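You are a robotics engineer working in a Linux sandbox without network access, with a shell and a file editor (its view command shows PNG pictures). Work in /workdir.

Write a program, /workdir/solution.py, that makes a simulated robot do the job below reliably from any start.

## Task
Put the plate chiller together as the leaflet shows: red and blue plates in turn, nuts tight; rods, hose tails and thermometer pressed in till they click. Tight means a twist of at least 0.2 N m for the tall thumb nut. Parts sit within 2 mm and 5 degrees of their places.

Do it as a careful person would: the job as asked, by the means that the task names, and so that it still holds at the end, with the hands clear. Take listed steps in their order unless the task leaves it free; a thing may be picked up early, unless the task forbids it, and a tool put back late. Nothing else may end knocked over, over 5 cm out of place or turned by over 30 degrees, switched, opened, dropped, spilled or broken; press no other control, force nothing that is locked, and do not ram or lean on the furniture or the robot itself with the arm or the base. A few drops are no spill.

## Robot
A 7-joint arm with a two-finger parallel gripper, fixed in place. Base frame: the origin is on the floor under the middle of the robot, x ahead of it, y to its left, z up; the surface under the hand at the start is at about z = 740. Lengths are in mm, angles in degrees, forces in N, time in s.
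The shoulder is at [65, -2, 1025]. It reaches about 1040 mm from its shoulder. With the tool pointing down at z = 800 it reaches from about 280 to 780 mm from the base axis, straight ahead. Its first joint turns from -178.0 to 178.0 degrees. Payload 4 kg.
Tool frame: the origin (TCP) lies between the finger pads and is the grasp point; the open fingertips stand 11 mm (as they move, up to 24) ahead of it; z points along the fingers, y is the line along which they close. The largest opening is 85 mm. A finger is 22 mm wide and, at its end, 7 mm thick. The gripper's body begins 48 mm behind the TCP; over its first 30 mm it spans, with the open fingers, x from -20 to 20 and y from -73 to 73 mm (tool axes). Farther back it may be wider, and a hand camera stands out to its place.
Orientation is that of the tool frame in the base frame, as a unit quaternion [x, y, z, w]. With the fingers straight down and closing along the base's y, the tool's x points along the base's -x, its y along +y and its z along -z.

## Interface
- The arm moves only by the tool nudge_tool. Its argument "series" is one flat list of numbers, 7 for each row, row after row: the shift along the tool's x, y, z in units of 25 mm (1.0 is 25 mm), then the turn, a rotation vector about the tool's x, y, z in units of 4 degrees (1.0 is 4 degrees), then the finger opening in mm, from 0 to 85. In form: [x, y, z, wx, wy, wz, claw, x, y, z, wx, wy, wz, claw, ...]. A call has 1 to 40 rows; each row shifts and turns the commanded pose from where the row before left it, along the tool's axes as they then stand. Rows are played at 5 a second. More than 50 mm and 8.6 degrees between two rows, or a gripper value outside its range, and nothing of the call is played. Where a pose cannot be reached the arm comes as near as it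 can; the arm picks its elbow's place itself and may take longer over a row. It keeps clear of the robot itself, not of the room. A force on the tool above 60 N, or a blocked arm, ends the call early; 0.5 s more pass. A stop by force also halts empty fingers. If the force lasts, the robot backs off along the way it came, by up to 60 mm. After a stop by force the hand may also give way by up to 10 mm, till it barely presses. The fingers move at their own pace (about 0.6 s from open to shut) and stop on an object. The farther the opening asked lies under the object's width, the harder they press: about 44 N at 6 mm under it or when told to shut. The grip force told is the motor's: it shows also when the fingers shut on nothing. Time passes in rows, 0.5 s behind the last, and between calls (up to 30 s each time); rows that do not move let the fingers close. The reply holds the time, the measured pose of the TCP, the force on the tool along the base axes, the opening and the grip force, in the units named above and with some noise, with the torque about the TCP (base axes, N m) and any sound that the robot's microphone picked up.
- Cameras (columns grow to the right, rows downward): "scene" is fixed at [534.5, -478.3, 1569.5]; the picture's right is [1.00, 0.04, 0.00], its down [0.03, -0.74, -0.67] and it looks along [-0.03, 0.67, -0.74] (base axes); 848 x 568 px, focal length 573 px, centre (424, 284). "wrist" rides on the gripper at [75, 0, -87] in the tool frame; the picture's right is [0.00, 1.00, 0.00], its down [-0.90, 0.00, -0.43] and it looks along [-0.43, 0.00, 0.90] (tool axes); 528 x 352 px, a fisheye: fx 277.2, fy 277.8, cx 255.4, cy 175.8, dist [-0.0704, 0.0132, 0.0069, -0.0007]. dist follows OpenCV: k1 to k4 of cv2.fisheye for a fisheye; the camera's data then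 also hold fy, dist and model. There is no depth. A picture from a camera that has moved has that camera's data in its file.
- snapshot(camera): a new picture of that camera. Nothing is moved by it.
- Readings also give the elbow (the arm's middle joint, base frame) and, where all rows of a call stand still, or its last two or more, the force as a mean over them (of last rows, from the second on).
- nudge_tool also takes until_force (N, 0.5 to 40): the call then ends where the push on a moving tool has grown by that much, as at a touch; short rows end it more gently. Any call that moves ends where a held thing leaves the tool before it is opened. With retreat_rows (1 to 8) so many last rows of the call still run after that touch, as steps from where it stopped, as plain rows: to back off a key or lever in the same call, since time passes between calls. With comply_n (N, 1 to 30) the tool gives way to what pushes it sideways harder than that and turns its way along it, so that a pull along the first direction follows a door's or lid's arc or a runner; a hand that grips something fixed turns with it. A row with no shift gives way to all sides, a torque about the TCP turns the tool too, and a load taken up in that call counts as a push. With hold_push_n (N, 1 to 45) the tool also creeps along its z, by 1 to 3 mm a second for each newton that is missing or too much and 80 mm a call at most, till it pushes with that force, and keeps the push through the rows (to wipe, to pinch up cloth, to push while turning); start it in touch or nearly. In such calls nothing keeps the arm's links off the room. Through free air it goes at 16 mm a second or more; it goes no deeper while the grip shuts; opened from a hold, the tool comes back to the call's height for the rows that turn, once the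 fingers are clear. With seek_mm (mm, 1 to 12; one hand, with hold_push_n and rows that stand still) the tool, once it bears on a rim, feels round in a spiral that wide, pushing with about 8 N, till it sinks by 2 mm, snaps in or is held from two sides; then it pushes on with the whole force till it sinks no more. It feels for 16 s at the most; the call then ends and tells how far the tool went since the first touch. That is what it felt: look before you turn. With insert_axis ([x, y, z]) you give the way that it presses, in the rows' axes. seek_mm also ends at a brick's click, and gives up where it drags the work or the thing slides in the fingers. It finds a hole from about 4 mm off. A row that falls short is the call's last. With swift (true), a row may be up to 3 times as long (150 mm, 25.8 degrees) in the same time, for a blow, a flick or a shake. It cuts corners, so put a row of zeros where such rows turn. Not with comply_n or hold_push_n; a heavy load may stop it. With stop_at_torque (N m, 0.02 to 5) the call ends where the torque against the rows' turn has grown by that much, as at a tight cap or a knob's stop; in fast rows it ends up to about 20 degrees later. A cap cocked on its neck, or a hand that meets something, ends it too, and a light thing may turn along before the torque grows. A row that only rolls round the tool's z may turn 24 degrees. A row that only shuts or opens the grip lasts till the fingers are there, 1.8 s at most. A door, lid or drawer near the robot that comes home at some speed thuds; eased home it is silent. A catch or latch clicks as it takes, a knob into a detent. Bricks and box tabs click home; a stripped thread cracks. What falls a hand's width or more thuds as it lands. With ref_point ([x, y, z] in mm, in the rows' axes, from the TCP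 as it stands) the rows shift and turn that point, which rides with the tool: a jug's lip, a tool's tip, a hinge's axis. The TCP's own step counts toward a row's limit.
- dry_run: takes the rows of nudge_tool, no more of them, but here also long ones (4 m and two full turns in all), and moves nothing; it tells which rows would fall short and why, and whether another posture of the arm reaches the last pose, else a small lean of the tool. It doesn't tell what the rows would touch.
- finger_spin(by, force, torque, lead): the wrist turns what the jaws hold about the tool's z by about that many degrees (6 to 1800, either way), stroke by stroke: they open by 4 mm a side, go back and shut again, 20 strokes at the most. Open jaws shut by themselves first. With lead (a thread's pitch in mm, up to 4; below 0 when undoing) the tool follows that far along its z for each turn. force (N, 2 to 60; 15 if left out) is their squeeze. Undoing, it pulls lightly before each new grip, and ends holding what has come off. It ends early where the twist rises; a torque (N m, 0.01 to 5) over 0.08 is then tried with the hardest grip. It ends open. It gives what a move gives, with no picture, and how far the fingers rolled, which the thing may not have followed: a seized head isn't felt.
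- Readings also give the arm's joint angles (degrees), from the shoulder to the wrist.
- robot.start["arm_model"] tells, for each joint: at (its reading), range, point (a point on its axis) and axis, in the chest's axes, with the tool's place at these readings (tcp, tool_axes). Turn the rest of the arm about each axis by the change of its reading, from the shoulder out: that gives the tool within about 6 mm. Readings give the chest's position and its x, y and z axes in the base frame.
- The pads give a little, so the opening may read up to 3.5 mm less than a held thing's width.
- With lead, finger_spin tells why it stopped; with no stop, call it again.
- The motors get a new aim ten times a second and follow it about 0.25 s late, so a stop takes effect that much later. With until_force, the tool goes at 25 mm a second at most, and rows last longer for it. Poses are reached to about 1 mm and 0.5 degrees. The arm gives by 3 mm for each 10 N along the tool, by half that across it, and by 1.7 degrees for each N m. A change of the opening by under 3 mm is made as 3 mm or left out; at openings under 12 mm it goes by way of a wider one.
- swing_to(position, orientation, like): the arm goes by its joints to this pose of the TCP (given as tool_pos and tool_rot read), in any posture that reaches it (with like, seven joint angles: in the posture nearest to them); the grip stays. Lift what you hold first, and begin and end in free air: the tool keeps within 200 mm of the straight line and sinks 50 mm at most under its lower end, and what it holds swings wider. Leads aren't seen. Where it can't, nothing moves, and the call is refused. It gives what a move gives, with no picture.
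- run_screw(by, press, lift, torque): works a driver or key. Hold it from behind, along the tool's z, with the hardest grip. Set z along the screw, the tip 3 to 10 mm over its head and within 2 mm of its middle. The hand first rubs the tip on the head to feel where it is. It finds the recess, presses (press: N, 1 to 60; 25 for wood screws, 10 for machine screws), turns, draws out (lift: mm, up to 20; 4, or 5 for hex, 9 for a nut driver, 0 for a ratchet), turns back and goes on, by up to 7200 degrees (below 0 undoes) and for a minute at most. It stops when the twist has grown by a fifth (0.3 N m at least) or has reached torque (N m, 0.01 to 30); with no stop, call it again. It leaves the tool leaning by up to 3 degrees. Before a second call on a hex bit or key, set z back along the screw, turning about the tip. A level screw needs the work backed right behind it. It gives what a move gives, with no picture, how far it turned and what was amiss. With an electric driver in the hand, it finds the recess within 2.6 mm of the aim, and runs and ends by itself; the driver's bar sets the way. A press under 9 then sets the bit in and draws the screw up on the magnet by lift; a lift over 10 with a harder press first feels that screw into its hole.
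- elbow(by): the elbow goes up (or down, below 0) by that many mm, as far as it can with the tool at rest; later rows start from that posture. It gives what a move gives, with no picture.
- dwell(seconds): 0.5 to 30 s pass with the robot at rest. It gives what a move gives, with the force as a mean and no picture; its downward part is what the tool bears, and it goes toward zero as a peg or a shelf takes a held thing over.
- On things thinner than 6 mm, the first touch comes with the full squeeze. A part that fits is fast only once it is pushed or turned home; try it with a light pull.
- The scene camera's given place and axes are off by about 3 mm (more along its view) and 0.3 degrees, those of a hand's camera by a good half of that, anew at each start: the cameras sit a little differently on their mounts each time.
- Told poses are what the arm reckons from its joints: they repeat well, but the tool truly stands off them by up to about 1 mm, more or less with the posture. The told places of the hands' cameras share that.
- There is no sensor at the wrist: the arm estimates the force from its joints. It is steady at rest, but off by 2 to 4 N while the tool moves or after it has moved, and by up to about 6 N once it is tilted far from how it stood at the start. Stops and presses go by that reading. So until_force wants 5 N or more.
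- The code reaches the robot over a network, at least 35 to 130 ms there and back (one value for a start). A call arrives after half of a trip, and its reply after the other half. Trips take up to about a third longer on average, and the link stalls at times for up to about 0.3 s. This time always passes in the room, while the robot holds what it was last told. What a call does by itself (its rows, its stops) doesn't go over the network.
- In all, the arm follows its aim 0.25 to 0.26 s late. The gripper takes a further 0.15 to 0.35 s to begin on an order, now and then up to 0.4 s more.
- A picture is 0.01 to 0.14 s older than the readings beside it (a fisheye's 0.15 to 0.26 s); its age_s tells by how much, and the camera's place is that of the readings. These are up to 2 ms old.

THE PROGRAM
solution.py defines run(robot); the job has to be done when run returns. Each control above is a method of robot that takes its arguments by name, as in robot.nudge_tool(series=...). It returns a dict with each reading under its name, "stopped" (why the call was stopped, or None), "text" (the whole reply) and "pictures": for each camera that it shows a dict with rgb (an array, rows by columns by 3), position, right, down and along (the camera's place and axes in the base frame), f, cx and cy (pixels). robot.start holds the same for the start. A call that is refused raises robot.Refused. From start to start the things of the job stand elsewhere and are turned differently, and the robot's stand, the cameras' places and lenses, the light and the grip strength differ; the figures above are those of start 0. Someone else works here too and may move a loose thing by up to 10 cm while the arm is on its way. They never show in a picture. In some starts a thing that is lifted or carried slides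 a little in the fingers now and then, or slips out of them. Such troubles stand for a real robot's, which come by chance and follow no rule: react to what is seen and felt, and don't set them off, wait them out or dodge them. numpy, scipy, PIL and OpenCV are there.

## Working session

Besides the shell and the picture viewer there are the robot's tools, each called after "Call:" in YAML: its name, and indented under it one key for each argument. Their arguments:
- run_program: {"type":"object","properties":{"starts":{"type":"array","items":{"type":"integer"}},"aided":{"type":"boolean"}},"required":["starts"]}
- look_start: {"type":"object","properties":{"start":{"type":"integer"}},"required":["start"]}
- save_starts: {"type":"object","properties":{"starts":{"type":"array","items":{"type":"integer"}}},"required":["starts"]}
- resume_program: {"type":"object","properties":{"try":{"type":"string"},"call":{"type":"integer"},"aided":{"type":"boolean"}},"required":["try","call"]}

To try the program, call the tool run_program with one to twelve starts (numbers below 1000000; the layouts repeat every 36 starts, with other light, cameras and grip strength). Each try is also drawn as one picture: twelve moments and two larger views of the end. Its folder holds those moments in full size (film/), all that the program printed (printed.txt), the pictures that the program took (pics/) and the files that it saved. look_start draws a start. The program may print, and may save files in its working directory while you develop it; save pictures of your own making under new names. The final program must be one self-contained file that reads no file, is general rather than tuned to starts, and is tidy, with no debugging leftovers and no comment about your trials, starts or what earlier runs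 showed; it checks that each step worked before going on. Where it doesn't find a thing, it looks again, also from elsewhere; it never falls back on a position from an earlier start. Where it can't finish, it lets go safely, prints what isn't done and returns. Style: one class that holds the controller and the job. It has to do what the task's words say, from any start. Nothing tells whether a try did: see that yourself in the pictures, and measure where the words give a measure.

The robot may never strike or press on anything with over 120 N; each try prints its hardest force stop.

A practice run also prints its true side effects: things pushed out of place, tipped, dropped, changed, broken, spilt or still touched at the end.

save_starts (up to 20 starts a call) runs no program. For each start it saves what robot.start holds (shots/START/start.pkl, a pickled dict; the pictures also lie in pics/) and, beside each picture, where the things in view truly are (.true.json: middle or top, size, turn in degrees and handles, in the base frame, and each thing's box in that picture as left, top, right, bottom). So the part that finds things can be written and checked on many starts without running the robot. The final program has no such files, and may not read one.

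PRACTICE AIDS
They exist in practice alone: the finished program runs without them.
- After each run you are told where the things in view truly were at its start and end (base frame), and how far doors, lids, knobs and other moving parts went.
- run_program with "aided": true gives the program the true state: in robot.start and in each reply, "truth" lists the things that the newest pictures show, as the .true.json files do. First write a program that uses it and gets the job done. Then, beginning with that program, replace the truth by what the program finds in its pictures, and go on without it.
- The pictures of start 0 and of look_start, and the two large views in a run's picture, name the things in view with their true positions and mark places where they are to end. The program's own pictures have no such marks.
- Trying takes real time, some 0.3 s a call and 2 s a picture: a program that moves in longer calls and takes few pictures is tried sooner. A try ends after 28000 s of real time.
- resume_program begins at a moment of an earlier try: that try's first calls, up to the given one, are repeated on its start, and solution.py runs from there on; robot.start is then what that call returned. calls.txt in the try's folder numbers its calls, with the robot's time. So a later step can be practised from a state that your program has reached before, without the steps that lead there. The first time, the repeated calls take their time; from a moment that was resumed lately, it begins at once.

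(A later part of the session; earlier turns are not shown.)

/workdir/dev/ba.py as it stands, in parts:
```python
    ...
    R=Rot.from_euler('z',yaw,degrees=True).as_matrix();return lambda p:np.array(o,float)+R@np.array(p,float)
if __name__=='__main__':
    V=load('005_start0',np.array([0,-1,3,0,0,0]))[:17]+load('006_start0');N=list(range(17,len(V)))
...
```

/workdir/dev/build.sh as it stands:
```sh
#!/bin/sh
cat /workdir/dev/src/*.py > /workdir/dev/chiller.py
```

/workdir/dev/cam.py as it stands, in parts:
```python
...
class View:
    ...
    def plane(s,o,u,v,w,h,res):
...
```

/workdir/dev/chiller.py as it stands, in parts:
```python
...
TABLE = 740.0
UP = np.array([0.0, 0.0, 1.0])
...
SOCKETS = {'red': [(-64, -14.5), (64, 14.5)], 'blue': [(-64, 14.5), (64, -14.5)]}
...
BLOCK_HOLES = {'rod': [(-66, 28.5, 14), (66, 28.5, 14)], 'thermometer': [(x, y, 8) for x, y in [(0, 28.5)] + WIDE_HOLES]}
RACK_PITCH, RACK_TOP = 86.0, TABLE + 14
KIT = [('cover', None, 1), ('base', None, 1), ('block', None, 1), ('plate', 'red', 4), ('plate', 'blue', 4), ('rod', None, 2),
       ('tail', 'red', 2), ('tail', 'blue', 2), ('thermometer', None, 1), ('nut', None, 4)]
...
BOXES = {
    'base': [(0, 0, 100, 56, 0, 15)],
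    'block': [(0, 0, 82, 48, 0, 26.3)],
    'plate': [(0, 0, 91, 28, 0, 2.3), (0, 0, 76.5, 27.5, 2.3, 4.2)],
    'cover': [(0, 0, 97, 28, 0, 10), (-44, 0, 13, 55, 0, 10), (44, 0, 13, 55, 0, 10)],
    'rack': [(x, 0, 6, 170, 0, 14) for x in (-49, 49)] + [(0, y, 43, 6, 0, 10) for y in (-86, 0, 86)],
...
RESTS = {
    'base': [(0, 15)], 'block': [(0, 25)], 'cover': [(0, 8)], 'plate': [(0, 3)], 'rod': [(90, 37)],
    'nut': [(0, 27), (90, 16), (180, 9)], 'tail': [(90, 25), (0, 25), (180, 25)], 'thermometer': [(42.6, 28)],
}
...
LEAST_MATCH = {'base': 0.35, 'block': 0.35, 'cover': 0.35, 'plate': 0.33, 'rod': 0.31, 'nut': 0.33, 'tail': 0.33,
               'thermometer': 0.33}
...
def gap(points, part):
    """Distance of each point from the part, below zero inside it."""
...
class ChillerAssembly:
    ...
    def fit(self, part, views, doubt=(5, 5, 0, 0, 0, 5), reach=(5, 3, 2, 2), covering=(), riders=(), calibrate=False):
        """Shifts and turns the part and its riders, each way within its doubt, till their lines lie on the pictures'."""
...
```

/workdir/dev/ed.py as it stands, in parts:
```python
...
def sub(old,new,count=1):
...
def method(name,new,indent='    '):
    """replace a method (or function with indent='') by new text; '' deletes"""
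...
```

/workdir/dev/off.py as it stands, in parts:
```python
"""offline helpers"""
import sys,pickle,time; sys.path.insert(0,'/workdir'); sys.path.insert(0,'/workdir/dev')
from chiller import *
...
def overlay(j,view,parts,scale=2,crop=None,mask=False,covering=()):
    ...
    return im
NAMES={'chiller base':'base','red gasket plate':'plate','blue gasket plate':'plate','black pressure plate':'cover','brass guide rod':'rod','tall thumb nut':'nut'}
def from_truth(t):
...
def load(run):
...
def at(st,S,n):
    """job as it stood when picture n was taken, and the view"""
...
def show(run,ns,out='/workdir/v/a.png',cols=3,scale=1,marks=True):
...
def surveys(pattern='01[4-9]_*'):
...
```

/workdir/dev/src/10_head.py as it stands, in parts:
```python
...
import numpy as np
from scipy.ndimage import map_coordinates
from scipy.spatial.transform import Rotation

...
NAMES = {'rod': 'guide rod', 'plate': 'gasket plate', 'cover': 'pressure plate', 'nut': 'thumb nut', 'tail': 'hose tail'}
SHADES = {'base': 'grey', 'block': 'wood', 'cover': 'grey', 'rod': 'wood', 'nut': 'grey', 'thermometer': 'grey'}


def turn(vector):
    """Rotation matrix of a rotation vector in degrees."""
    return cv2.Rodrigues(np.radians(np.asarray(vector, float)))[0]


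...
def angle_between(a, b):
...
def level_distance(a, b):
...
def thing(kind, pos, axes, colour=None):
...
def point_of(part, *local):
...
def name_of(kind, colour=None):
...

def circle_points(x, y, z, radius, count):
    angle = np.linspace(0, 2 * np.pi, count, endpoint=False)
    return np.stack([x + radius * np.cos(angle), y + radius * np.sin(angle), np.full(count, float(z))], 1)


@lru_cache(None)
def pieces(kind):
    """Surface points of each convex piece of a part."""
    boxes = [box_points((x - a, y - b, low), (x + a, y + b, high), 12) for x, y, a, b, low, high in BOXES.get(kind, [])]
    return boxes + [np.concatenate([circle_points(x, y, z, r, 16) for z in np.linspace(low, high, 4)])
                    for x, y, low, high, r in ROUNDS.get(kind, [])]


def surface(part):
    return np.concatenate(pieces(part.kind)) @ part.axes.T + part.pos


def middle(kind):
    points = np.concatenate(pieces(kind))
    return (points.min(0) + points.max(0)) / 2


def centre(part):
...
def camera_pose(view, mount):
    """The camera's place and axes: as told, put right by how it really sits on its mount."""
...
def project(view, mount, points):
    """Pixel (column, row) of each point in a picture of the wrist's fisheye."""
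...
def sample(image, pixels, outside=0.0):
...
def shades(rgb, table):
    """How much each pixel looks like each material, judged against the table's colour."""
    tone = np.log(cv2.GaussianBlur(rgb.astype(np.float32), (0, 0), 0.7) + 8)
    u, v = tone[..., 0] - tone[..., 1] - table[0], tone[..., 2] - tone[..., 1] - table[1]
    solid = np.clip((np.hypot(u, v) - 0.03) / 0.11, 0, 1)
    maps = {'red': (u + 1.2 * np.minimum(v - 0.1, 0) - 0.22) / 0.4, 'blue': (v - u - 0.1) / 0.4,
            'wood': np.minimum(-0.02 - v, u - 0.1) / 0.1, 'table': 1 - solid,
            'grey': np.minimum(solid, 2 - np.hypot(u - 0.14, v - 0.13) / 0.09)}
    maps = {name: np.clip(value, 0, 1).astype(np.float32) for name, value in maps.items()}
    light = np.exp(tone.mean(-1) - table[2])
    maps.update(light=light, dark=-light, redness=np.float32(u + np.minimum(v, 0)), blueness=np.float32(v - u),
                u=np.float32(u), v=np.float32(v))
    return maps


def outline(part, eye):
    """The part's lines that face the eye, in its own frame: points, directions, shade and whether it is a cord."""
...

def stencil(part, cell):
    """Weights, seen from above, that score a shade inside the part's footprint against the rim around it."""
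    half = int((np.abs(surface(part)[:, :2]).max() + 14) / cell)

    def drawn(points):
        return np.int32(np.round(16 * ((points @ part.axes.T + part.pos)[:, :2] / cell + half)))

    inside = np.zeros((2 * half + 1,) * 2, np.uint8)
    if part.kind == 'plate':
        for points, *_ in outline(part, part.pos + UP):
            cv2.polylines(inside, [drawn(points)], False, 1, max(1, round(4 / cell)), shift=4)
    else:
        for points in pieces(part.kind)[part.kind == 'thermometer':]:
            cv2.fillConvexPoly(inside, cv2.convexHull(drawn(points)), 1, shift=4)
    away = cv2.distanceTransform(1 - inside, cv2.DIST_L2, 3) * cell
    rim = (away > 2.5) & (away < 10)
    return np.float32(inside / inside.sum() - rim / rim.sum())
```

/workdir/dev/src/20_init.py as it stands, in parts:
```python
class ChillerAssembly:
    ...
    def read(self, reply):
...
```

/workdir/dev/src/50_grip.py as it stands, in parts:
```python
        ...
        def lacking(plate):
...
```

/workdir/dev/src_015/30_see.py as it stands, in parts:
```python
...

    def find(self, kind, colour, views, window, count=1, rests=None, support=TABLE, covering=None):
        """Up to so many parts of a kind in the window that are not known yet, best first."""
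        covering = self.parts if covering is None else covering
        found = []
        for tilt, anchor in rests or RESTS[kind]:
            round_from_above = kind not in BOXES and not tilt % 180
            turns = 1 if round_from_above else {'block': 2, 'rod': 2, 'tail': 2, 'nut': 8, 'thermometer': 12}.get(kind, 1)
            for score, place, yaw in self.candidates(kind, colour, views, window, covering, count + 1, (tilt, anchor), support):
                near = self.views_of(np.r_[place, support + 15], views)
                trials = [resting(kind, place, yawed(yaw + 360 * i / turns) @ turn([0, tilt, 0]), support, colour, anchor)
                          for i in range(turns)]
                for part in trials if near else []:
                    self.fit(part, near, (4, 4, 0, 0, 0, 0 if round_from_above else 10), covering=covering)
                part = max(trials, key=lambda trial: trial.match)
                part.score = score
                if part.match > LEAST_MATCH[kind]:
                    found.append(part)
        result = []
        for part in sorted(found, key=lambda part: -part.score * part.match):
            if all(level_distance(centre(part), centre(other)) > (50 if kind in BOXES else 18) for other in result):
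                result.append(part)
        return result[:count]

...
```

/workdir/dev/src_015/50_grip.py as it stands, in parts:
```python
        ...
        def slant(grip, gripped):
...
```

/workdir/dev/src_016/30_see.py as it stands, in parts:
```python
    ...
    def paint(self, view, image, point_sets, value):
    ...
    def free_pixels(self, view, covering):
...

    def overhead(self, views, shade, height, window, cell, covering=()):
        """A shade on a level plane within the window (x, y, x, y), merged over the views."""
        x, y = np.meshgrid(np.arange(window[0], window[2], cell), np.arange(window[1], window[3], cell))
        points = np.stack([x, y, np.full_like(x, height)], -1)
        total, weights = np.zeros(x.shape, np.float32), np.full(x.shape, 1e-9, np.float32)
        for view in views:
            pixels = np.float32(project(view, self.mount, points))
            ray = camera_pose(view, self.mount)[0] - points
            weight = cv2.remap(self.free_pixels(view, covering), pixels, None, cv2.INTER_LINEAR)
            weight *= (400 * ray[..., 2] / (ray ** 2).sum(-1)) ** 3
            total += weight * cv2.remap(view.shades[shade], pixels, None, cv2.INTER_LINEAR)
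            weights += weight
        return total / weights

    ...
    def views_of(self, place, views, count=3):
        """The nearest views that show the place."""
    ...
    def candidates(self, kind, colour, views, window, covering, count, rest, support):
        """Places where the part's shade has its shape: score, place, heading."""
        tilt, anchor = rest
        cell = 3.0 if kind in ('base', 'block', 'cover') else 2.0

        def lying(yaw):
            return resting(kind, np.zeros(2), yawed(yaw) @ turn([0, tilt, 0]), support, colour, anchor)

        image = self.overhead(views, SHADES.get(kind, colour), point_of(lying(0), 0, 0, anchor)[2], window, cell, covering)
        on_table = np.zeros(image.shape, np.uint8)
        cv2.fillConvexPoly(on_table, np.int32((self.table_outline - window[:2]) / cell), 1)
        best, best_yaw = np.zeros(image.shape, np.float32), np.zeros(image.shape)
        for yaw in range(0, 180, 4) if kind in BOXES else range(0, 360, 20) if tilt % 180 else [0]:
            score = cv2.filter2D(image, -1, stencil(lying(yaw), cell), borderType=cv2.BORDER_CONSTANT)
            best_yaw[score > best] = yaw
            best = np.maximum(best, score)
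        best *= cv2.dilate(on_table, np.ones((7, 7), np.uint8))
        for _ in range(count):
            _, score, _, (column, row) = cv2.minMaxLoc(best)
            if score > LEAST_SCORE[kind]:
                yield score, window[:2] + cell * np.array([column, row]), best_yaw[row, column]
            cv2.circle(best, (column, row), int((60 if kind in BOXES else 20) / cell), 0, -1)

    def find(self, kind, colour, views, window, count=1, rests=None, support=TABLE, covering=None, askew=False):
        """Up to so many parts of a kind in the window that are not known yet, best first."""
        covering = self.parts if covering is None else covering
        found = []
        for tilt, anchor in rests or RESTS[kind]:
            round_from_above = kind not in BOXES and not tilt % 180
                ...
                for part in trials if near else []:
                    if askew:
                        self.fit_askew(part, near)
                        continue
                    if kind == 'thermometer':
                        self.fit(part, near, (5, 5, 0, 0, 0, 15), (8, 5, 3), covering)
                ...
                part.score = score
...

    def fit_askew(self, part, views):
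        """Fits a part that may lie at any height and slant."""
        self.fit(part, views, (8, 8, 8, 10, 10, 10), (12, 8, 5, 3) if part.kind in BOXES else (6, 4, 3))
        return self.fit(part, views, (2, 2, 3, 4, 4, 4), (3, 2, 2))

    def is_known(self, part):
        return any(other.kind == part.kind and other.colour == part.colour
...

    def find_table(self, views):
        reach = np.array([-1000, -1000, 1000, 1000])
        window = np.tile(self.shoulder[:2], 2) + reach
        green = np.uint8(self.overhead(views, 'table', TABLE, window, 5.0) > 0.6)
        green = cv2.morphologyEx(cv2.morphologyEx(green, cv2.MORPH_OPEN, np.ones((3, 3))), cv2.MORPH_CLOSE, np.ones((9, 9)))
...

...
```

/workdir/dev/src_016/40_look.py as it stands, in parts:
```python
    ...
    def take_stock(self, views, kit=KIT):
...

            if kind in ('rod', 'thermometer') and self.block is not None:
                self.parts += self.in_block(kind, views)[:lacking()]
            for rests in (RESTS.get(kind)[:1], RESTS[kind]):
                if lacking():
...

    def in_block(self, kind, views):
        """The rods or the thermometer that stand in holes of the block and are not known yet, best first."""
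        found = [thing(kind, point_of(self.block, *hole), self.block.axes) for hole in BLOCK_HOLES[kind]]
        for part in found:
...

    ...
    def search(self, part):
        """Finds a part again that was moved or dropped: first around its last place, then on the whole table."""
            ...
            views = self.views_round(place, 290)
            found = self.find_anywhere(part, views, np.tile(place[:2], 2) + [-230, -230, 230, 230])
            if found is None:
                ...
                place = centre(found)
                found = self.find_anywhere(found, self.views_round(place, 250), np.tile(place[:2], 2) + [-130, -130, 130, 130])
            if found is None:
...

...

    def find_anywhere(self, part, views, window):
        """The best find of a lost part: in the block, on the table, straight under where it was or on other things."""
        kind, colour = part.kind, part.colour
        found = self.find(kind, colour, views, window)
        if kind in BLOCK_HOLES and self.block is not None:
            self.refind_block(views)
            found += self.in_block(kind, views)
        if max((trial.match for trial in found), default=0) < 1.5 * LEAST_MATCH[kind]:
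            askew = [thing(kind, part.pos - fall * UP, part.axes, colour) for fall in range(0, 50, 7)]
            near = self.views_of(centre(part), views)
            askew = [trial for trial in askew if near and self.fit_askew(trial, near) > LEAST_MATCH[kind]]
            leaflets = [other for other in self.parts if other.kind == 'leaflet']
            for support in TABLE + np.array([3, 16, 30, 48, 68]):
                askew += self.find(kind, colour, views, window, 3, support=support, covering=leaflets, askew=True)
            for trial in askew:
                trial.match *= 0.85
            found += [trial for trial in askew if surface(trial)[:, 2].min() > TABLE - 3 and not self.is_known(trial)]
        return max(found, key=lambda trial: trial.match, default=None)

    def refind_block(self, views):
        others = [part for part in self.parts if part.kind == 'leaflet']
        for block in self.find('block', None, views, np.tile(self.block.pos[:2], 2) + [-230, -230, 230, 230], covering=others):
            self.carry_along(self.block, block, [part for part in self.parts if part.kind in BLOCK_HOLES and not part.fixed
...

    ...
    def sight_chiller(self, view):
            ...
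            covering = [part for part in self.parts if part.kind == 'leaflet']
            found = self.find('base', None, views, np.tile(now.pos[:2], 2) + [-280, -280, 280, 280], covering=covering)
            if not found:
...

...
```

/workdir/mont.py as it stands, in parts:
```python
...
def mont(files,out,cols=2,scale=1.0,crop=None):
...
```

```bash
cd /workdir; cat > /tmp/a.py <<'E'
import sys;sys.path.insert(0,'/workdir/dev')
from off import *
import re
for r in (10,28,33):
    L=open(f'/workdir/runs/016_start{r}/log.txt').read().split('\n')
    k=max(i for i,l in enumerate(L) if 'DROP' in l);n=0
    for l in L[k:]:
        if re.search('DROP|find_anywhere|take [rb]|!! ',l) and n<7: n+=1;print(r,re.sub(r' +',' ',l)[:125].replace('gasket plate','').replace('find_anywhere','fa'))
E
python3 /tmp/a.py
```

```text
10  245.9 DROP red  [150.1 622.4 773.7] y129.1 t0.0 m0.76 row 25 of 30
10  254.5 !! travel the red  was let fall [394.2 526.1 845.9] [ 66.2 53.4 19.9 61. -17. 68.3 -73.2]
10  269.9 fa: red  [278.3 737.1 745.3] y129.0 t1.7 m0.64 views [28, 29] cpu 35
10  286.9 fa: red  [216.5 687.7 775.3] y129.5 t11.7 m0.39 views [30, 31] cpu 36
10  286.9 take red  [216.5 687.7 775.3] y129.5 t11.7 m0.39 lean 12 open 60 cost 15.9
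10  293.7 !! take the red  is not where it was [211.5 684.9 810. ] [80.3 60.6 -2.6 51.6 12.7 60.5 42.3]
10  312.5 fa: red  [217.4 676.5 761.2] y127.6 t9.3 m0.35 views [33, 34] cpu 39
28  226.4 DROP red  [137.9 632.9 773.5] y138.4 t0.3 m0.71 row 30 of 32
28  235.7 !! travel the red  was let fall [510.4 430.3 848.9] [ 51.1 53.1 17.2 60.6 -14.6 68.6 -64.9]
28  251.9 fa: None views [21, 22] cpu 32
28  283.2 fa: None views [21, 22, 23, 24, 25, 26, 27, 28, 29] cpu 44
28  283.2 !! search a red  is not to be seen [ 206.5 324.2 1040.6] [ 47.6 -4.6 -16.3 114.8 -2.1 51.5 2.3]
28  311.9 fa: None views [30, 31] cpu 47
28  348.8 fa: None views [30, 31, 32, 33, 34, 35, 36, 37, 38] cpu 58
33  858.6 DROP blue  [ 584.2 -383.4 773.1] y91.7 t0.2 m0.74 row 12 of 15
33  864.3 !! travel the blue  was let fall [514.9 -55.1 847.4] [ -5.7 33.4 2.1 100.8 -1.6 45.7 -82.2]
33  879.5 fa: blue  [523.6 -80.3 781.4] y92.4 t2.7 m0.68 views [61, 62] cpu 109
33  879.5 take blue  [ 669.8 -381.7 754. ] y91.7 t0.0 m0.79 lean 0 open 60 cost 7.4
33  916.3 !! stack_plate the  does not go down the rods [516.3 -55.9 803.8] [ -6.1 37.6 1.3 103.5 -0.9 37.9 -82.8]
33  924.9 !! stack_plate the  does not go down the rods [515.6 -56.2 804.5] [ -5.2 37.6 2.5 103.4 -1.7 38.3 -82. ]
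33  933.6 !! stack_plate the  does not go down the rods [515.2 -56. 803.6] [ -4.9 37.3 3.2 104.3 -2.8 37. -80.6]
```

```bash
cd /workdir; cat > /tmp/a.py <<'E'
import sys;sys.path.insert(0,'/workdir/dev')
from off import *
ims=show('016_start10',[28,29],out=None,marks=False)+show('016_start28',[21,22],out=None,marks=False)+show('016_start33',[61,62],out=None,marks=False)
mont(ims,'/workdir/v/a.png',2)
E
python3 /tmp/a.py
```

```text
(no output)
```

View /workdir/v/a.png

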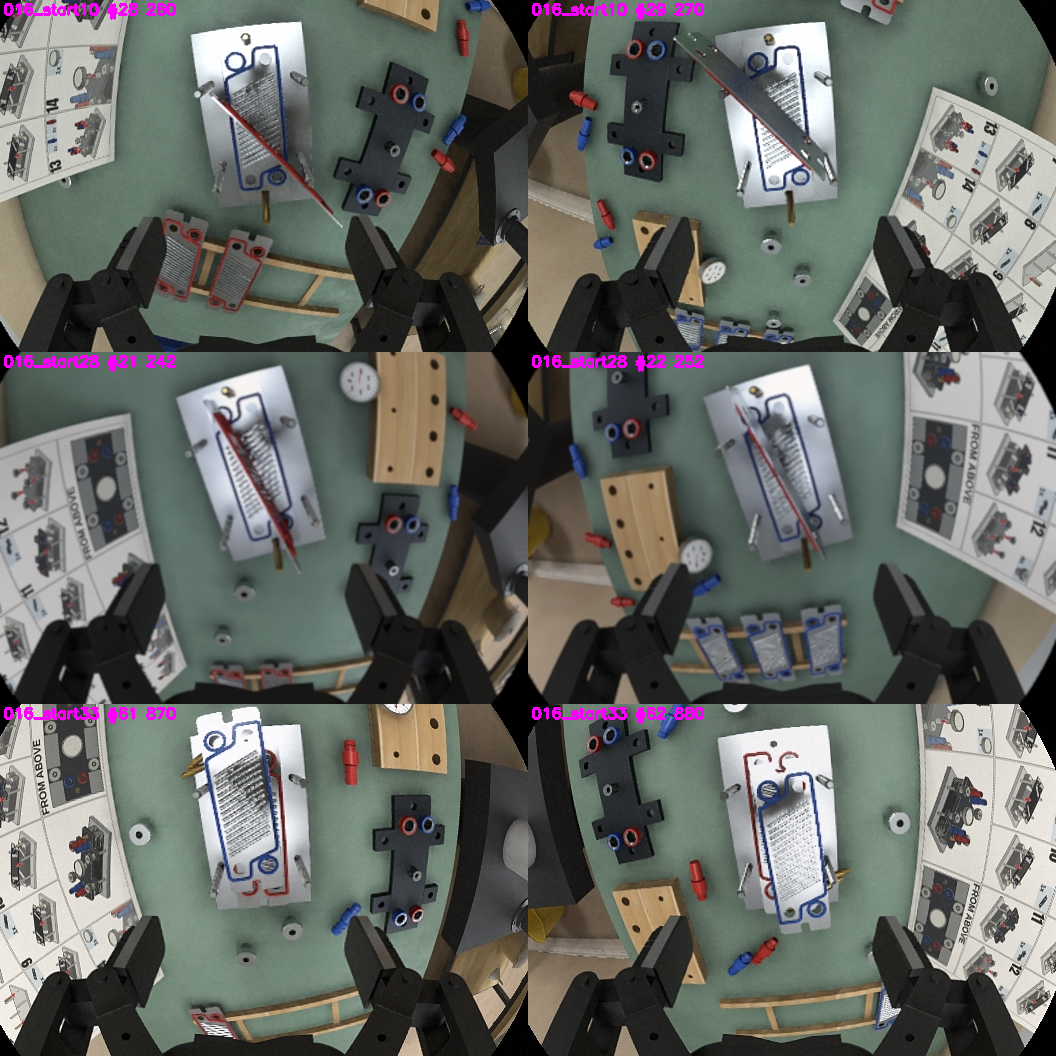

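```bash
cd /workdir; sh dev/build.sh; cat > /tmp/a.py <<'E'
import sys;sys.path.insert(0,'/workdir/dev')
from off import *
ims=[]
for run,n in [('016_start34',16),('016_start18',21),('016_start6',16),('016_start27',14),('016_start25',66),('016_start32',53),('016_start26',57),('016_start3',60)]:
    st,S=load(run);j,v=at(st,S,n);s=v.shades
    if len(ims)<8:
        m=np.clip((-s['v']-0.42)/.2,0,1)*np.clip((s['u']+.05)/.1,0,1)*np.clip((.75-s['u'])/.15,0,1)
    else: m=s['grey']*np.clip((s['light']-.5)/.25,0,1)
    c=(slice(0,270),slice(70,460))
    ims+=[np.ascontiguousarray(v.rgb[...,::-1][c]),cv2.cvtColor(np.uint8(255*m[c]),cv2.COLOR_GRAY2BGR)]
mont(ims,'/workdir/v/a.png',4)
E
python3 /tmp/a.py
```

```text
(no output)
```

View /workdir/v/a.png

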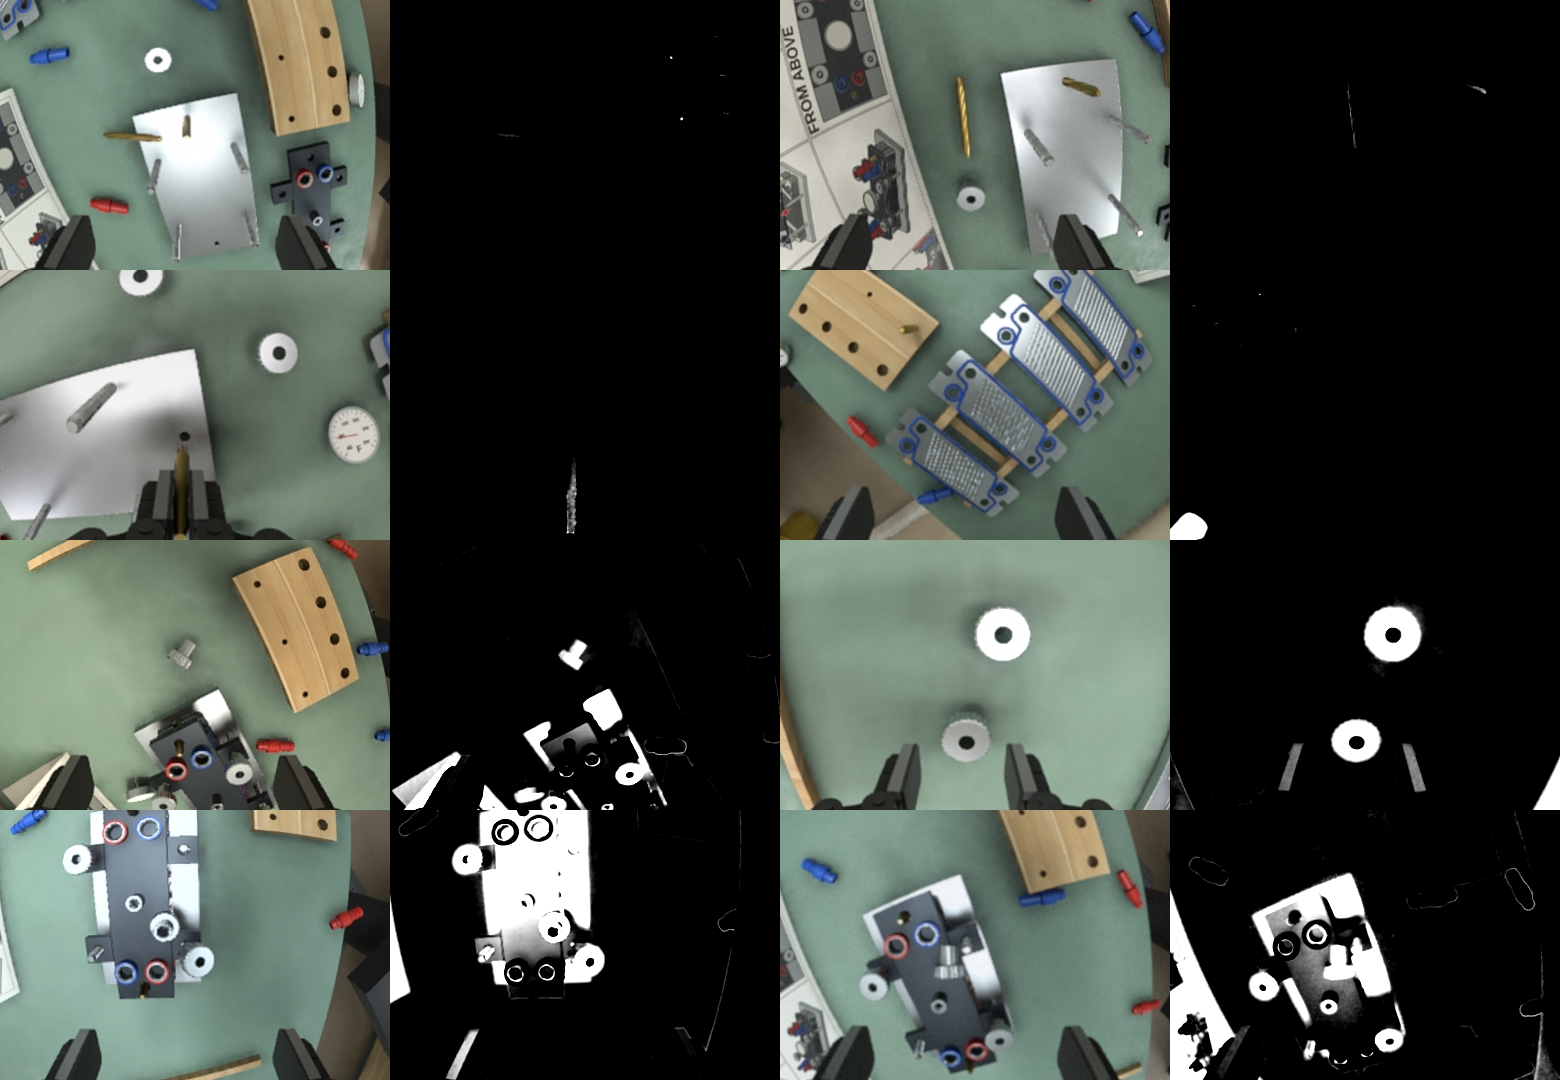

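```bash
cd /workdir; cat > /tmp/a.py <<'E'
import sys;sys.path.insert(0,'/workdir/dev')
from off import *
np.set_printoptions(precision=2)
for run in surveys('01[56]_*')[::2]:
    st,S=load(run);R=[];W=[]
    for n in range(10,min(24,len(S)-1)):
        j,v=at(st,S,n)
        for p in j.parts:
            if p is j.held: continue
            if p.kind=='rod' and p.seen and p.axes[2,2]>.99: P=np.array([point_of(p,0,0,z) for z in range(30,66,3)]);L=R
            elif p.kind=='block': P=np.array([point_of(p,x,y,26) for x in range(-50,50,10) for y in(-10,0,12)]);L=W
            else: continue
            px=project(v,j.mount,P);ok=sample(v.free,px)>0
            L+=list(np.stack([sample(v.shades[k],px[ok]) for k in('u','v','light')],1))
    if R and W: print(run,'rod',np.percentile(R,[25,50,75],0).T.ravel(),'wood',np.percentile(W,[10,50,90],0).T.ravel())
E
python3 /tmp/a.py
```

```text
015_start12 rod [ 0.21  0.27  0.34 -0.54 -0.5  -0.44  0.51  0.55  0.66] wood [ 0.3   0.34  0.36 -0.24 -0.2  -0.14  1.01  1.18  1.43]
015_start16 rod [ 0.27  0.32  0.37 -0.53 -0.48 -0.45  0.53  0.56  0.71] wood [ 0.32  0.35  0.36 -0.24 -0.21 -0.17  1.04  1.14  1.23]
015_start18 rod [ 0.27  0.31  0.39 -0.54 -0.49 -0.47  0.53  0.54  0.58] wood [ 0.3   0.34  0.36 -0.23 -0.2  -0.15  0.88  1.03  1.25]
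015_start22 rod [ 0.25  0.3   0.35 -0.55 -0.51 -0.48  0.51  0.52  0.57] wood [ 0.21  0.33  0.36 -0.23 -0.17 -0.01  0.8   1.13  1.41]
015_start3 rod [0.06 0.11 0.14 0.07 0.12 0.2  0.73 0.85 0.92] wood [ 0.28  0.32  0.34 -0.2  -0.16 -0.1   0.88  1.15  1.28]
015_start7 rod [ 0.26  0.31  0.36 -0.51 -0.46 -0.38  0.54  0.58  0.62] wood [ 0.26  0.31  0.33 -0.2  -0.16 -0.12  1.02  1.22  1.46]
016_start10 rod [ 0.29  0.34  0.4  -0.6  -0.52 -0.42  0.54  0.6   0.65] wood [ 0.31  0.34  0.36 -0.22 -0.19 -0.14  1.04  1.21  1.37]
016_start25 rod [ 0.2   0.31  0.38 -0.55 -0.48  0.05  0.48  0.53  0.62] wood [ 0.3   0.33  0.35 -0.23 -0.2  -0.14  0.9   1.09  1.45]
016_start27 rod [ 0.25  0.31  0.4  -0.59 -0.49 -0.4   0.52  0.57  0.64] wood [ 0.3   0.34  0.35 -0.22 -0.17 -0.13  1.03  1.31  1.44]
016_start3 rod [ 0.19  0.22  0.29 -0.46 -0.16  0.06  0.46  0.55  0.87] wood [ 0.3   0.34  0.35 -0.23 -0.21 -0.15  0.91  1.12  1.25]
016_start32 rod [ 0.27  0.31  0.38 -0.46 -0.31 -0.24  0.53  0.61  0.96] wood [ 0.3   0.33  0.34 -0.23 -0.2  -0.16  0.99  1.09  1.21]
016_start34 rod [ 0.32  0.37  0.42 -0.6  -0.56 -0.49  0.5   0.54  0.57] wood [ 0.31  0.34  0.35 -0.22 -0.18 -0.13  1.07  1.23  1.37]
```

```bash
cd /workdir/runs; for r in 6 25 27 33; do echo == $r; awk '/install \(.plate/{exit} /take guide.*lean [3-5][0-9]/{f=1} f' 016_start$r/log.txt | grep -v "travel:\|swing:\|confirm\|>.*touch" | sed 's/  */ /g' | cut -c1-130 | awk '/take: /{g=1} g' | head -15; done
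```

```text
== 6
 252.8 take: open 7.6 F43 at [-35. -0. 20.1]
 258.2 feel: short 1.0 at [531.8 251.3 764.1] e[0. 0.2 1. ] (5.0, 3.0)
 261.4 take guide rod [498.6 262.5 744. ] y-18.5 t90.0 m0.71 lean 40 open 24 cost 5.2
 270.3 feel: short -0.1 at [553.2 244.5 787.1] e[-0.1 0.4 0.1] ()
 274.8 feel: short 3.5 at [538.9 249.5 765.6] e[ 1.5 -0.7 3.1] (5.0, 3.0)
 277.2 take: open 7.6 F43 at [-19. -0. 44.4]
 283.5 sight_hold: #23 at [-18.9 -0.2 44.3] m0.61 tilt 50.3
 286.7 feel: short 7.2 at [423.4 469.4 796.9] e[ 0.5 -0.2 7.2] (6.0, 4.0)
 287.5 feel_hold: at [-18.1 -0.2 43.6]
 289.3 line_up: miss [ -0.3 -0.5 -15. ]
 290.8 feel: short 13.5 at [415.9 479. 796.8] e[ 0.5 0.2 13.5] (7.0, 3.0)
 308.0 press: 10 [417.2 482.5 793.6] F[-0.8, 1.3, 7.6] clicked False
 317.3 feel: short -0.7 at [427.6 459.4 844.8] e[ 0.3 -0.3 -0.7] (7.0, 3.0)
 322.4 feel: short 0.2 at [427.4 458.8 822.7] e[ 0.1 -0.9 0.2] (40.0, 1.0)
 323.4 !! press_home the guide rod did not click [427.6 458.4 863.4] [ 55.5 46.7 8.6 70. -6.9 63.8 -103.5]
== 25
 183.2 take: open 7.7 F40 at [-19.7 -0. 45. ]
 189.1 sight_hold: #17 at [-19.7 -0.3 44.8] m0.48 tilt 50.2
 192.3 feel: short 9.4 at [446.5 352. 800.1] e[ 0.1 -1.7 9.4] (6.0, 4.0)
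 193.1 feel_hold: at [-20.7 -0.3 45.7]
 194.8 line_up: miss [ -0.6 -0. -14.9]
 196.1 feel: short 13.5 at [439. 360.1 800.1] e[-0.3 -1.4 13.5] (7.0, 3.0)
 198.3 press: 10 [437.3 360.3 789.2] F[2.7, 0.9, 2.3] clicked True
 202.0 install: done cpu 31 wall 451
== 27
== 33
 225.2 take: open 7.6 F49 at [18.8 0. 44.6]
 236.2 sight_hold: #18 at [18. 0.2 44.2] m0.56 tilt 49.7
 239.7 feel: short 9.0 at [ 497.5 -141.7 798.7] e[0.2 0.7 9. ] (6.0, 4.0)
 240.5 feel_hold: at [19.1 0.2 45.1]
 242.3 line_up: miss [ 0.2 0.3 -19.1]
 243.5 feel: short 21.1 at [ 497.8 -152.3 806.3] e[ 0.3 0.7 21.1] (7.0, 3.0)
 254.8 press: 10 [ 499.7 -149.6 796.7] F[-2.1, -1.6, -0.9] clicked False
 263.4 feel: short -0.8 at [ 514.6 -139. 844.7] e[ 0.3 -0.1 -0.8] (7.0, 3.0)
 268.6 feel: short -0.4 at [ 514. -138.9 822.1] e[-0.3 0. -0.4] (40.0, 1.0)
 269.6 !! press_home the guide rod did not click [ 514.7 -138.5 863.6] [ -15.2 33.6 2.8 96.4 -1.9 49.8 -120.6]
 271.8 search guide rod [ 514.3 -138.9 743.5] y89.4 t0.0 m0.56
 285.6 find_anywhere: guide rod [ 508.4 -127. 760.1] y-166.2 t91.3 m0.59 views [19, 20] cpu 38
 285.6 search: #20 guide rod [ 508.4 -127. 760.1] y-166.2 t91.3 m0.59
 285.6 plan_turn: None guide rod [ 508.4 -127. 760.1] y-166.2 t91.3 m0.59
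 285.6 plan_turn: None guide rod [ 502.3 -148.3 758.8] y-152.3 t91.1 m0.62
```

```bash
cd /workdir; cat > /tmp/e.py <<'E'
import sys;sys.path.insert(0,'/workdir/dev')
from ed import *
sub("from scipy.ndimage import map_coordinates\n","from scipy.ndimage import gaussian_filter, map_coordinates\nfrom scipy.spatial.distance import cdist\n")
sub("""'thermometer': 'grey'}

""","""'thermometer': 'grey'}
# The shade that gives a lost part away, where it is not the part's colour.
TINTS = {'rod': 'brass', 'cover': 'red', 'nut': 'grey', 'thermometer': 'grey'}

""")
sub("""'table': 1 - solid,
""","""'brass': np.minimum(-0.2 - v, 0.3 - abs(u - 0.35)) / 0.15,
            'table': 1 - solid,""")
sub("""1 - solid,            'grey'""","""1 - solid, 'grey'""")
sub('''def stencil(part, cell):''','''@lru_cache(None)
def probes(kind, colour):
    """Points from a part's middle: where its tint shows, just beside that, and on its surface."""
    part, body = thing(kind, 0, np.eye(3), colour), np.concatenate(pieces(kind))
    cloud = np.random.default_rng(0).uniform(body.min(0) - 10, body.max(0) + 10, (6000, 3))
    if kind == 'plate':
        inside = np.concatenate([line[0] for line in outline(part, UP)])[::2]
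    elif kind == 'cover':
        inside = np.concatenate([circle_points(x, y, z, 9, 16) for x, y in SOCKETS['red'] for z in (18, 24)])
    else:
        inside = cloud[gap(cloud, part) < 0]
    away = cdist(cloud, inside).min(1) if kind in BOXES else gap(cloud, part) + 3
    beside = cloud[(away > 6) & (away < 11)]
    return [points - middle(kind) for points in (inside[:90], beside[:90], body[::1 + len(body) // 90])]


def stencil(part, cell):''')
method('overhead','''
    def merged(self, views, shade, points, covering=()):
        """A shade at a sheet of points, merged over the views."""
        total, weights = np.zeros(points.shape[:2], np.float32), np.full(points.shape[:2], 1e-9, np.float32)
        for view in views:
            pixels = np.float32(project(view, self.mount, points))
            ray = camera_pose(view, self.mount)[0] - points
            weight = cv2.remap(self.free_pixels(view, covering), pixels, None, cv2.INTER_LINEAR)
            weight *= (400 * ray[..., 2] / (ray ** 2).sum(-1)) ** 3
            total += weight * cv2.remap(view.shades[shade], pixels, None, cv2.INTER_LINEAR)
            weights += weight
        return total / weights

    def overhead(self, views, shade, height, window, cell, covering=()):
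        """A shade on a level plane within the window (x, y, x, y)."""
        return self.merged(views, shade, plane(window, height, cell), covering)
''')
sub('''def circle_points(''','''def plane(window, height, cell):
    x, y = np.meshgrid(np.arange(window[0], window[2], cell), np.arange(window[1], window[3], cell))
    return np.stack([x, y, np.full_like(x, height)], -1)


def around(place, half):
    return np.r_[place[:2] - half, place[:2] + half]


def circle_points(''')
sub('''    def find_table(self''','''    def unexplained(self, view, part):
        """The view with the part's tint only, and blind where a known thing could show that tint too."""
        tint, layers = TINTS.get(part.kind, part.colour), []
        for other in self.parts:
            alike = other.kind == 'leaflet' or tint == TINTS.get(other.kind, other.colour) and other.kind != 'rack'
            alike |= tint == 'grey' and other.kind in ('base', 'plate')
            for index, points in enumerate(pieces(other.kind)):
                ground = 2 * (index < len(BOXES['cover'])) if other.kind == 'cover' else int(not alike)
                layers.append((points @ other.axes.T + other.pos, ground))
        grounds = np.ones_like(view.free)
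        for points, ground in sorted(layers, key=lambda layer: layer[0][:, 2].max()):
            self.paint(view, grounds, [points], ground)
        shade, light, black = view.shades[tint].copy(), view.shades['light'], grounds * view.free == 2
        if tint == 'grey' and black.any():
            shade[black] *= np.clip((light[black] / np.median(light[black]) - 1.2) / 0.4, 0, 1)
        return SimpleNamespace(**{**vars(view), 'shades': {'tint': shade},
                                  'free': cv2.erode(view.free * (grounds > 0), np.ones((3, 3)))})

    def stands_out(self, part, views):
        """How much more of the unexplained tint there is on the part than beside it."""
        inside, beside = (self.merged(views, 'tint', (points @ part.axes.T + centre(part))[None]).mean()
                          for points in probes(part.kind, part.colour)[:2])
        return inside - 0.7 * beside

    def blots(self, part, views, window):
        """The places in the window that show most of the unexplained tint."""
        size = np.abs(probes(part.kind, part.colour)[0]).max()
        image = np.max([gaussian_filter(self.overhead(views, 'tint', TABLE + height, window, 4.0), size / 10)
                        for height in (10, 40, 70)], 0) * self.on_table(window, 4.0)
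        least = max(0.4 * image.max(), 0.01)
        for _ in range(3):
            _, score, _, spot = cv2.minMaxLoc(image)
            if score > least:
                yield window[:2] + 4.0 * np.array(spot)
            cv2.circle(image, spot, int(size / 3), 0, -1)

    def hunt(self, part, views, place):
        """Poses near the place, at any height and slant, in which the part covers the tint and is clear of the rest."""
        inside, beside, body = probes(part.kind, part.colour)
        size, cell, random = np.abs(body).max(), 3.0, np.random.default_rng(part.misses)
        grid = np.stack([plane(around(place, 1.4 * size + 20), z, cell) for z in np.arange(TABLE - 6, TABLE + 135, cell)], 2)
        tint = np.stack([self.merged(views, 'tint', grid[:, :, level]) for level in range(grid.shape[2])], 2)
        solid = grid[..., 2] < TABLE - 1
        for other in self.parts:
            if level_distance(other.pos, place) < 2 * size + 200:
                solid |= gap(grid, other) < -1.5

        def mean_at(volume, points):
            index = np.int32(np.round((hubs[..., None, :] + points @ np.swapaxes(axes, -1, -2) - grid[0, 0, 0]) / cell))
            x, y, z = np.moveaxis(np.clip(index, 0, np.array(volume.shape)[[1, 0, 2]] - 1), -1, 0)
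            return volume[y, x, z].mean(-1)

        count = 6000
        angles = np.c_[random.uniform(0, 360, count), random.choice([tilt for tilt, _ in RESTS[part.kind]], count),
                       random.uniform(0, 360, count) * random.integers(0, 2, count)]
        axes = Rotation.from_euler('ZYX', angles, degrees=True).as_matrix()[:, None]
        hubs = np.c_[random.normal(place, size / 5 + 3, (count, 2)), TABLE + random.uniform(0, 100, count)][:, None]
        for share, keep in ((0.25, 100), (0.2, 60), (0.15, 40), (0.1, 24), (0.07, 16), (0.05, 10), (0.03, 8), (0.02, 8)):
            soft = gaussian_filter(tint, 0.4 * share * size / cell)
            scores = mean_at(soft, inside) - 0.7 * mean_at(soft, beside) - 2 * soft.max() * mean_at(solid, body)
            best = np.argsort(-scores.max(1))[:keep]
            hubs, axes = (poses[best, scores[best].argmax(1), None] for poses in (hubs, axes))
            steps = random.normal(0, 1, (keep, 40, 6)) * np.linspace(0, 0.6 * share, 40)[:, None]
            hubs = hubs + steps[..., :3] * (size + 20)
            axes = Rotation.from_rotvec(1.5 * steps[..., 3:].reshape(-1, 3)).as_matrix().reshape(keep, 40, 3, 3) @ axes
        flips = [np.eye(3)] + [turn([180, 0, 0])] * (part.kind not in BOXES)
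        return [thing(part.kind, hub - pose @ flip @ middle(part.kind), pose @ flip, part.colour)
                for hub, pose in zip(hubs[:, 0], axes[:, 0]) for flip in flips]

    def clearance(self, part):
        """How far the part is from touching anything; below zero where it would be inside something."""
        points = surface(part)
        gaps = np.min([points[:, 2] - TABLE] + [gap(points, other) for other in self.parts], 0)
        return min(gaps.min(), 0) if part.axes[2, 2] < 0.97 else max(gaps.min(), 0) or np.percentile(gaps, 30).clip(max=0)

    def on_table(self, window, cell):
        mask = np.zeros(plane(window, 0, cell).shape[:2], np.uint8)
        cv2.fillConvexPoly(mask, np.int32((self.table_outline - window[:2]) / cell), 1)
        return cv2.dilate(mask, np.ones((7, 7), np.uint8))

    def find_table(self''')
sub("""        on_table = np.zeros(image.shape, np.uint8)
        cv2.fillConvexPoly(on_table, np.int32((self.table_outline - window[:2]) / cell), 1)
""","")
sub("best *= cv2.dilate(on_table, np.ones((7, 7), np.uint8))","best *= self.on_table(window, cell)")
sub(", covering=None, askew=False):",", covering=None):")
sub("""                    if askew:
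                        self.fit_askew(part, near)
                        continue
""","")
method('fit_askew','''
    def fit_askew(self, part, views):
        """Fits a part that may lie at any height and slant."""
        self.fit(part, views, (6, 6, 8, 10, 10, 10), (8, 5, 3) if part.kind in BOXES else (5, 3))
        return self.fit(part, views, (2, 2, 3, 4, 4, 4), (3, 2, 2))
''')
method('find_anywhere','''
    def find_anywhere(self, part, views, window):
        """The best find of a lost part: on the table, in the block, or anyhow on other things."""
        kind, colour = part.kind, part.colour
        if self.block is not None:
            self.refind_block(views)
        odd = [self.unexplained(view, part) for view in views]
        found = self.find(kind, colour, views, window, 2) + (self.in_block(kind, views) if kind in BLOCK_HOLES else [])
        found += self.find(kind, colour, views, window, 2, support=RACK_TOP, covering=[]) if kind == 'plate' else []
        for trial in found:
            trial.score = 1.25 * trial.match * self.stands_out(trial, odd)
        for place in self.blots(part, odd, window):
            for trial in self.hunt(part, self.views_of(np.r_[place, TABLE + 40], odd, 4, views), place):
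                near = self.views_of(centre(trial), views, 4)
                if near and self.fit_askew(trial, near) > 0.8 * LEAST_MATCH[kind]:
                    trial.score = trial.match * self.stands_out(trial, odd) / max(1, abs(self.clearance(trial)) / 3)
                    found.append(trial)
        found = [trial for trial in found if trial.score > 0.06 and not self.is_known(trial)]
        return max(found, key=lambda trial: trial.score, default=None)
''')
sub("""            for trial in self.hunt(part, self.views_of(np.r_[place, TABLE + 40], odd, 4, views), place):
                near = self.views_of(centre(trial), views, 4)
                if near and self.fit_askew(trial, near) > 0.8""","""            near = self.views_of(np.r_[place, TABLE + 40], views, 4)
            for trial in self.hunt(part, [self.unexplained(view, part) for view in near], place) if near else []:
                if self.fit_askew(trial, near) > 0.8""")
sub("""        if self.block is not None:
            self.refind_block(views)
        odd""","""        if self.block is not None:
            self.refind_block(views)
        odd""")
sub("""(self.in_block(kind, views) if kind in BLOCK_HOLES else [])""","""self.in_block(kind, views)""")
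sub("""for hole in BLOCK_HOLES[kind]]""","""for hole in BLOCK_HOLES.get(kind, []) if self.block]""")
sub("""            if kind in ('rod', 'thermometer') and self.block is not None:
                self.parts += self.in_block(kind, views)[:lacking()]
""","""            self.parts += self.in_block(kind, views)[:lacking()]
""")
sub("np.tile(place[:2], 2) + [-230, -230, 230, 230]","around(place, 230)")
sub("np.tile(place[:2], 2) + [-130, -130, 130, 130]","around(place, 130)")
sub("np.tile(self.block.pos[:2], 2) + [-230, -230, 230, 230]","around(self.block.pos, 230)")
sub("np.tile(now.pos[:2], 2) + [-280, -280, 280, 280]","around(now.pos, 280)")
sub("""        reach = np.array([-1000, -1000, 1000, 1000])
        window = np.tile(self.shoulder[:2], 2) + reach
""","""        window = around(self.shoulder, 1000)
""")
E
python3 /tmp/e.py && sh dev/build.sh
cat > dev/cases.py <<'E'
"""offline: rerun the search on the pictures of logged searches"""
from off import *
import re
def cases(pattern,first_only=True):
    for run in surveys(pattern):
        L=open(f'/workdir/runs/{run}/log.txt').read().split('\n');fresh=True
        for i,l in enumerate(L):
            if 'take: ' in l or 'install (' in l: fresh=True
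            m=re.match(r' *[\d.]+ +search (.*?) \[(.*?)\]',l)
            if m and (fresh or not first_only):
                fresh=False
                f=next((x for x in L[i:] if 'find_anywhere:' in x),None)
                if f: yield run,m.group(1),np.array(m.group(2).split(),float),eval(re.search(r'views (\[.*?\])',f).group(1))
KINDS={name_of(k,c):(k,c) for k,c,_ in KIT}
def solve(c):
    run,name,pos,ns=c;st,S=load(run);j,_=at(st,S,ns[0]);V=[view(j,S[n]) for n in ns];k,col=KINDS[name]
    part=thing(k,pos,np.eye(3),col);t=time.process_time()
    f=j.find_anywhere(part,V,around(pos,230));t=time.process_time()-t
    P=centre(f) if f else np.r_[pos[:2],760]
    ims=[overlay(j,v,[f] if f else [],1.0 if k in BOXES or not f else 2,crop=(P,(200,200))) for v in V[:2]]
    im=np.hstack(ims);cv2.putText(im,f'{run[1:3]}_{run[9:]} #{ns[0]} {name[:12]} '+(f's{f.score:.2f} m{f.match:.2f} z{centre(f)[2]:.0f} t{angle_between(f.axes[:,2],UP):.0f} c{j.clearance(f):.0f}' if f else 'NONE')+f' {t:.0f}s',(2,11),0,.4,(255,0,255),1)
    return im
if __name__=='__main__':
    from multiprocessing import Pool
    C=[c for c in cases(sys.argv[1]) if re.search(sys.argv[2],c[1])];print(len(C))
    with Pool(2) as p: mont(p.map(solve,C[:24]),'/workdir/v/a.png',4)
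E
cd dev; export OMP_NUM_THREADS=1 OPENBLAS_NUM_THREADS=1; time python3 cases.py '016_*' 'nut|therm|rod'
```

```text
37
real	1m0.444s
user	1m53.383s
sys	0m1.669s
```

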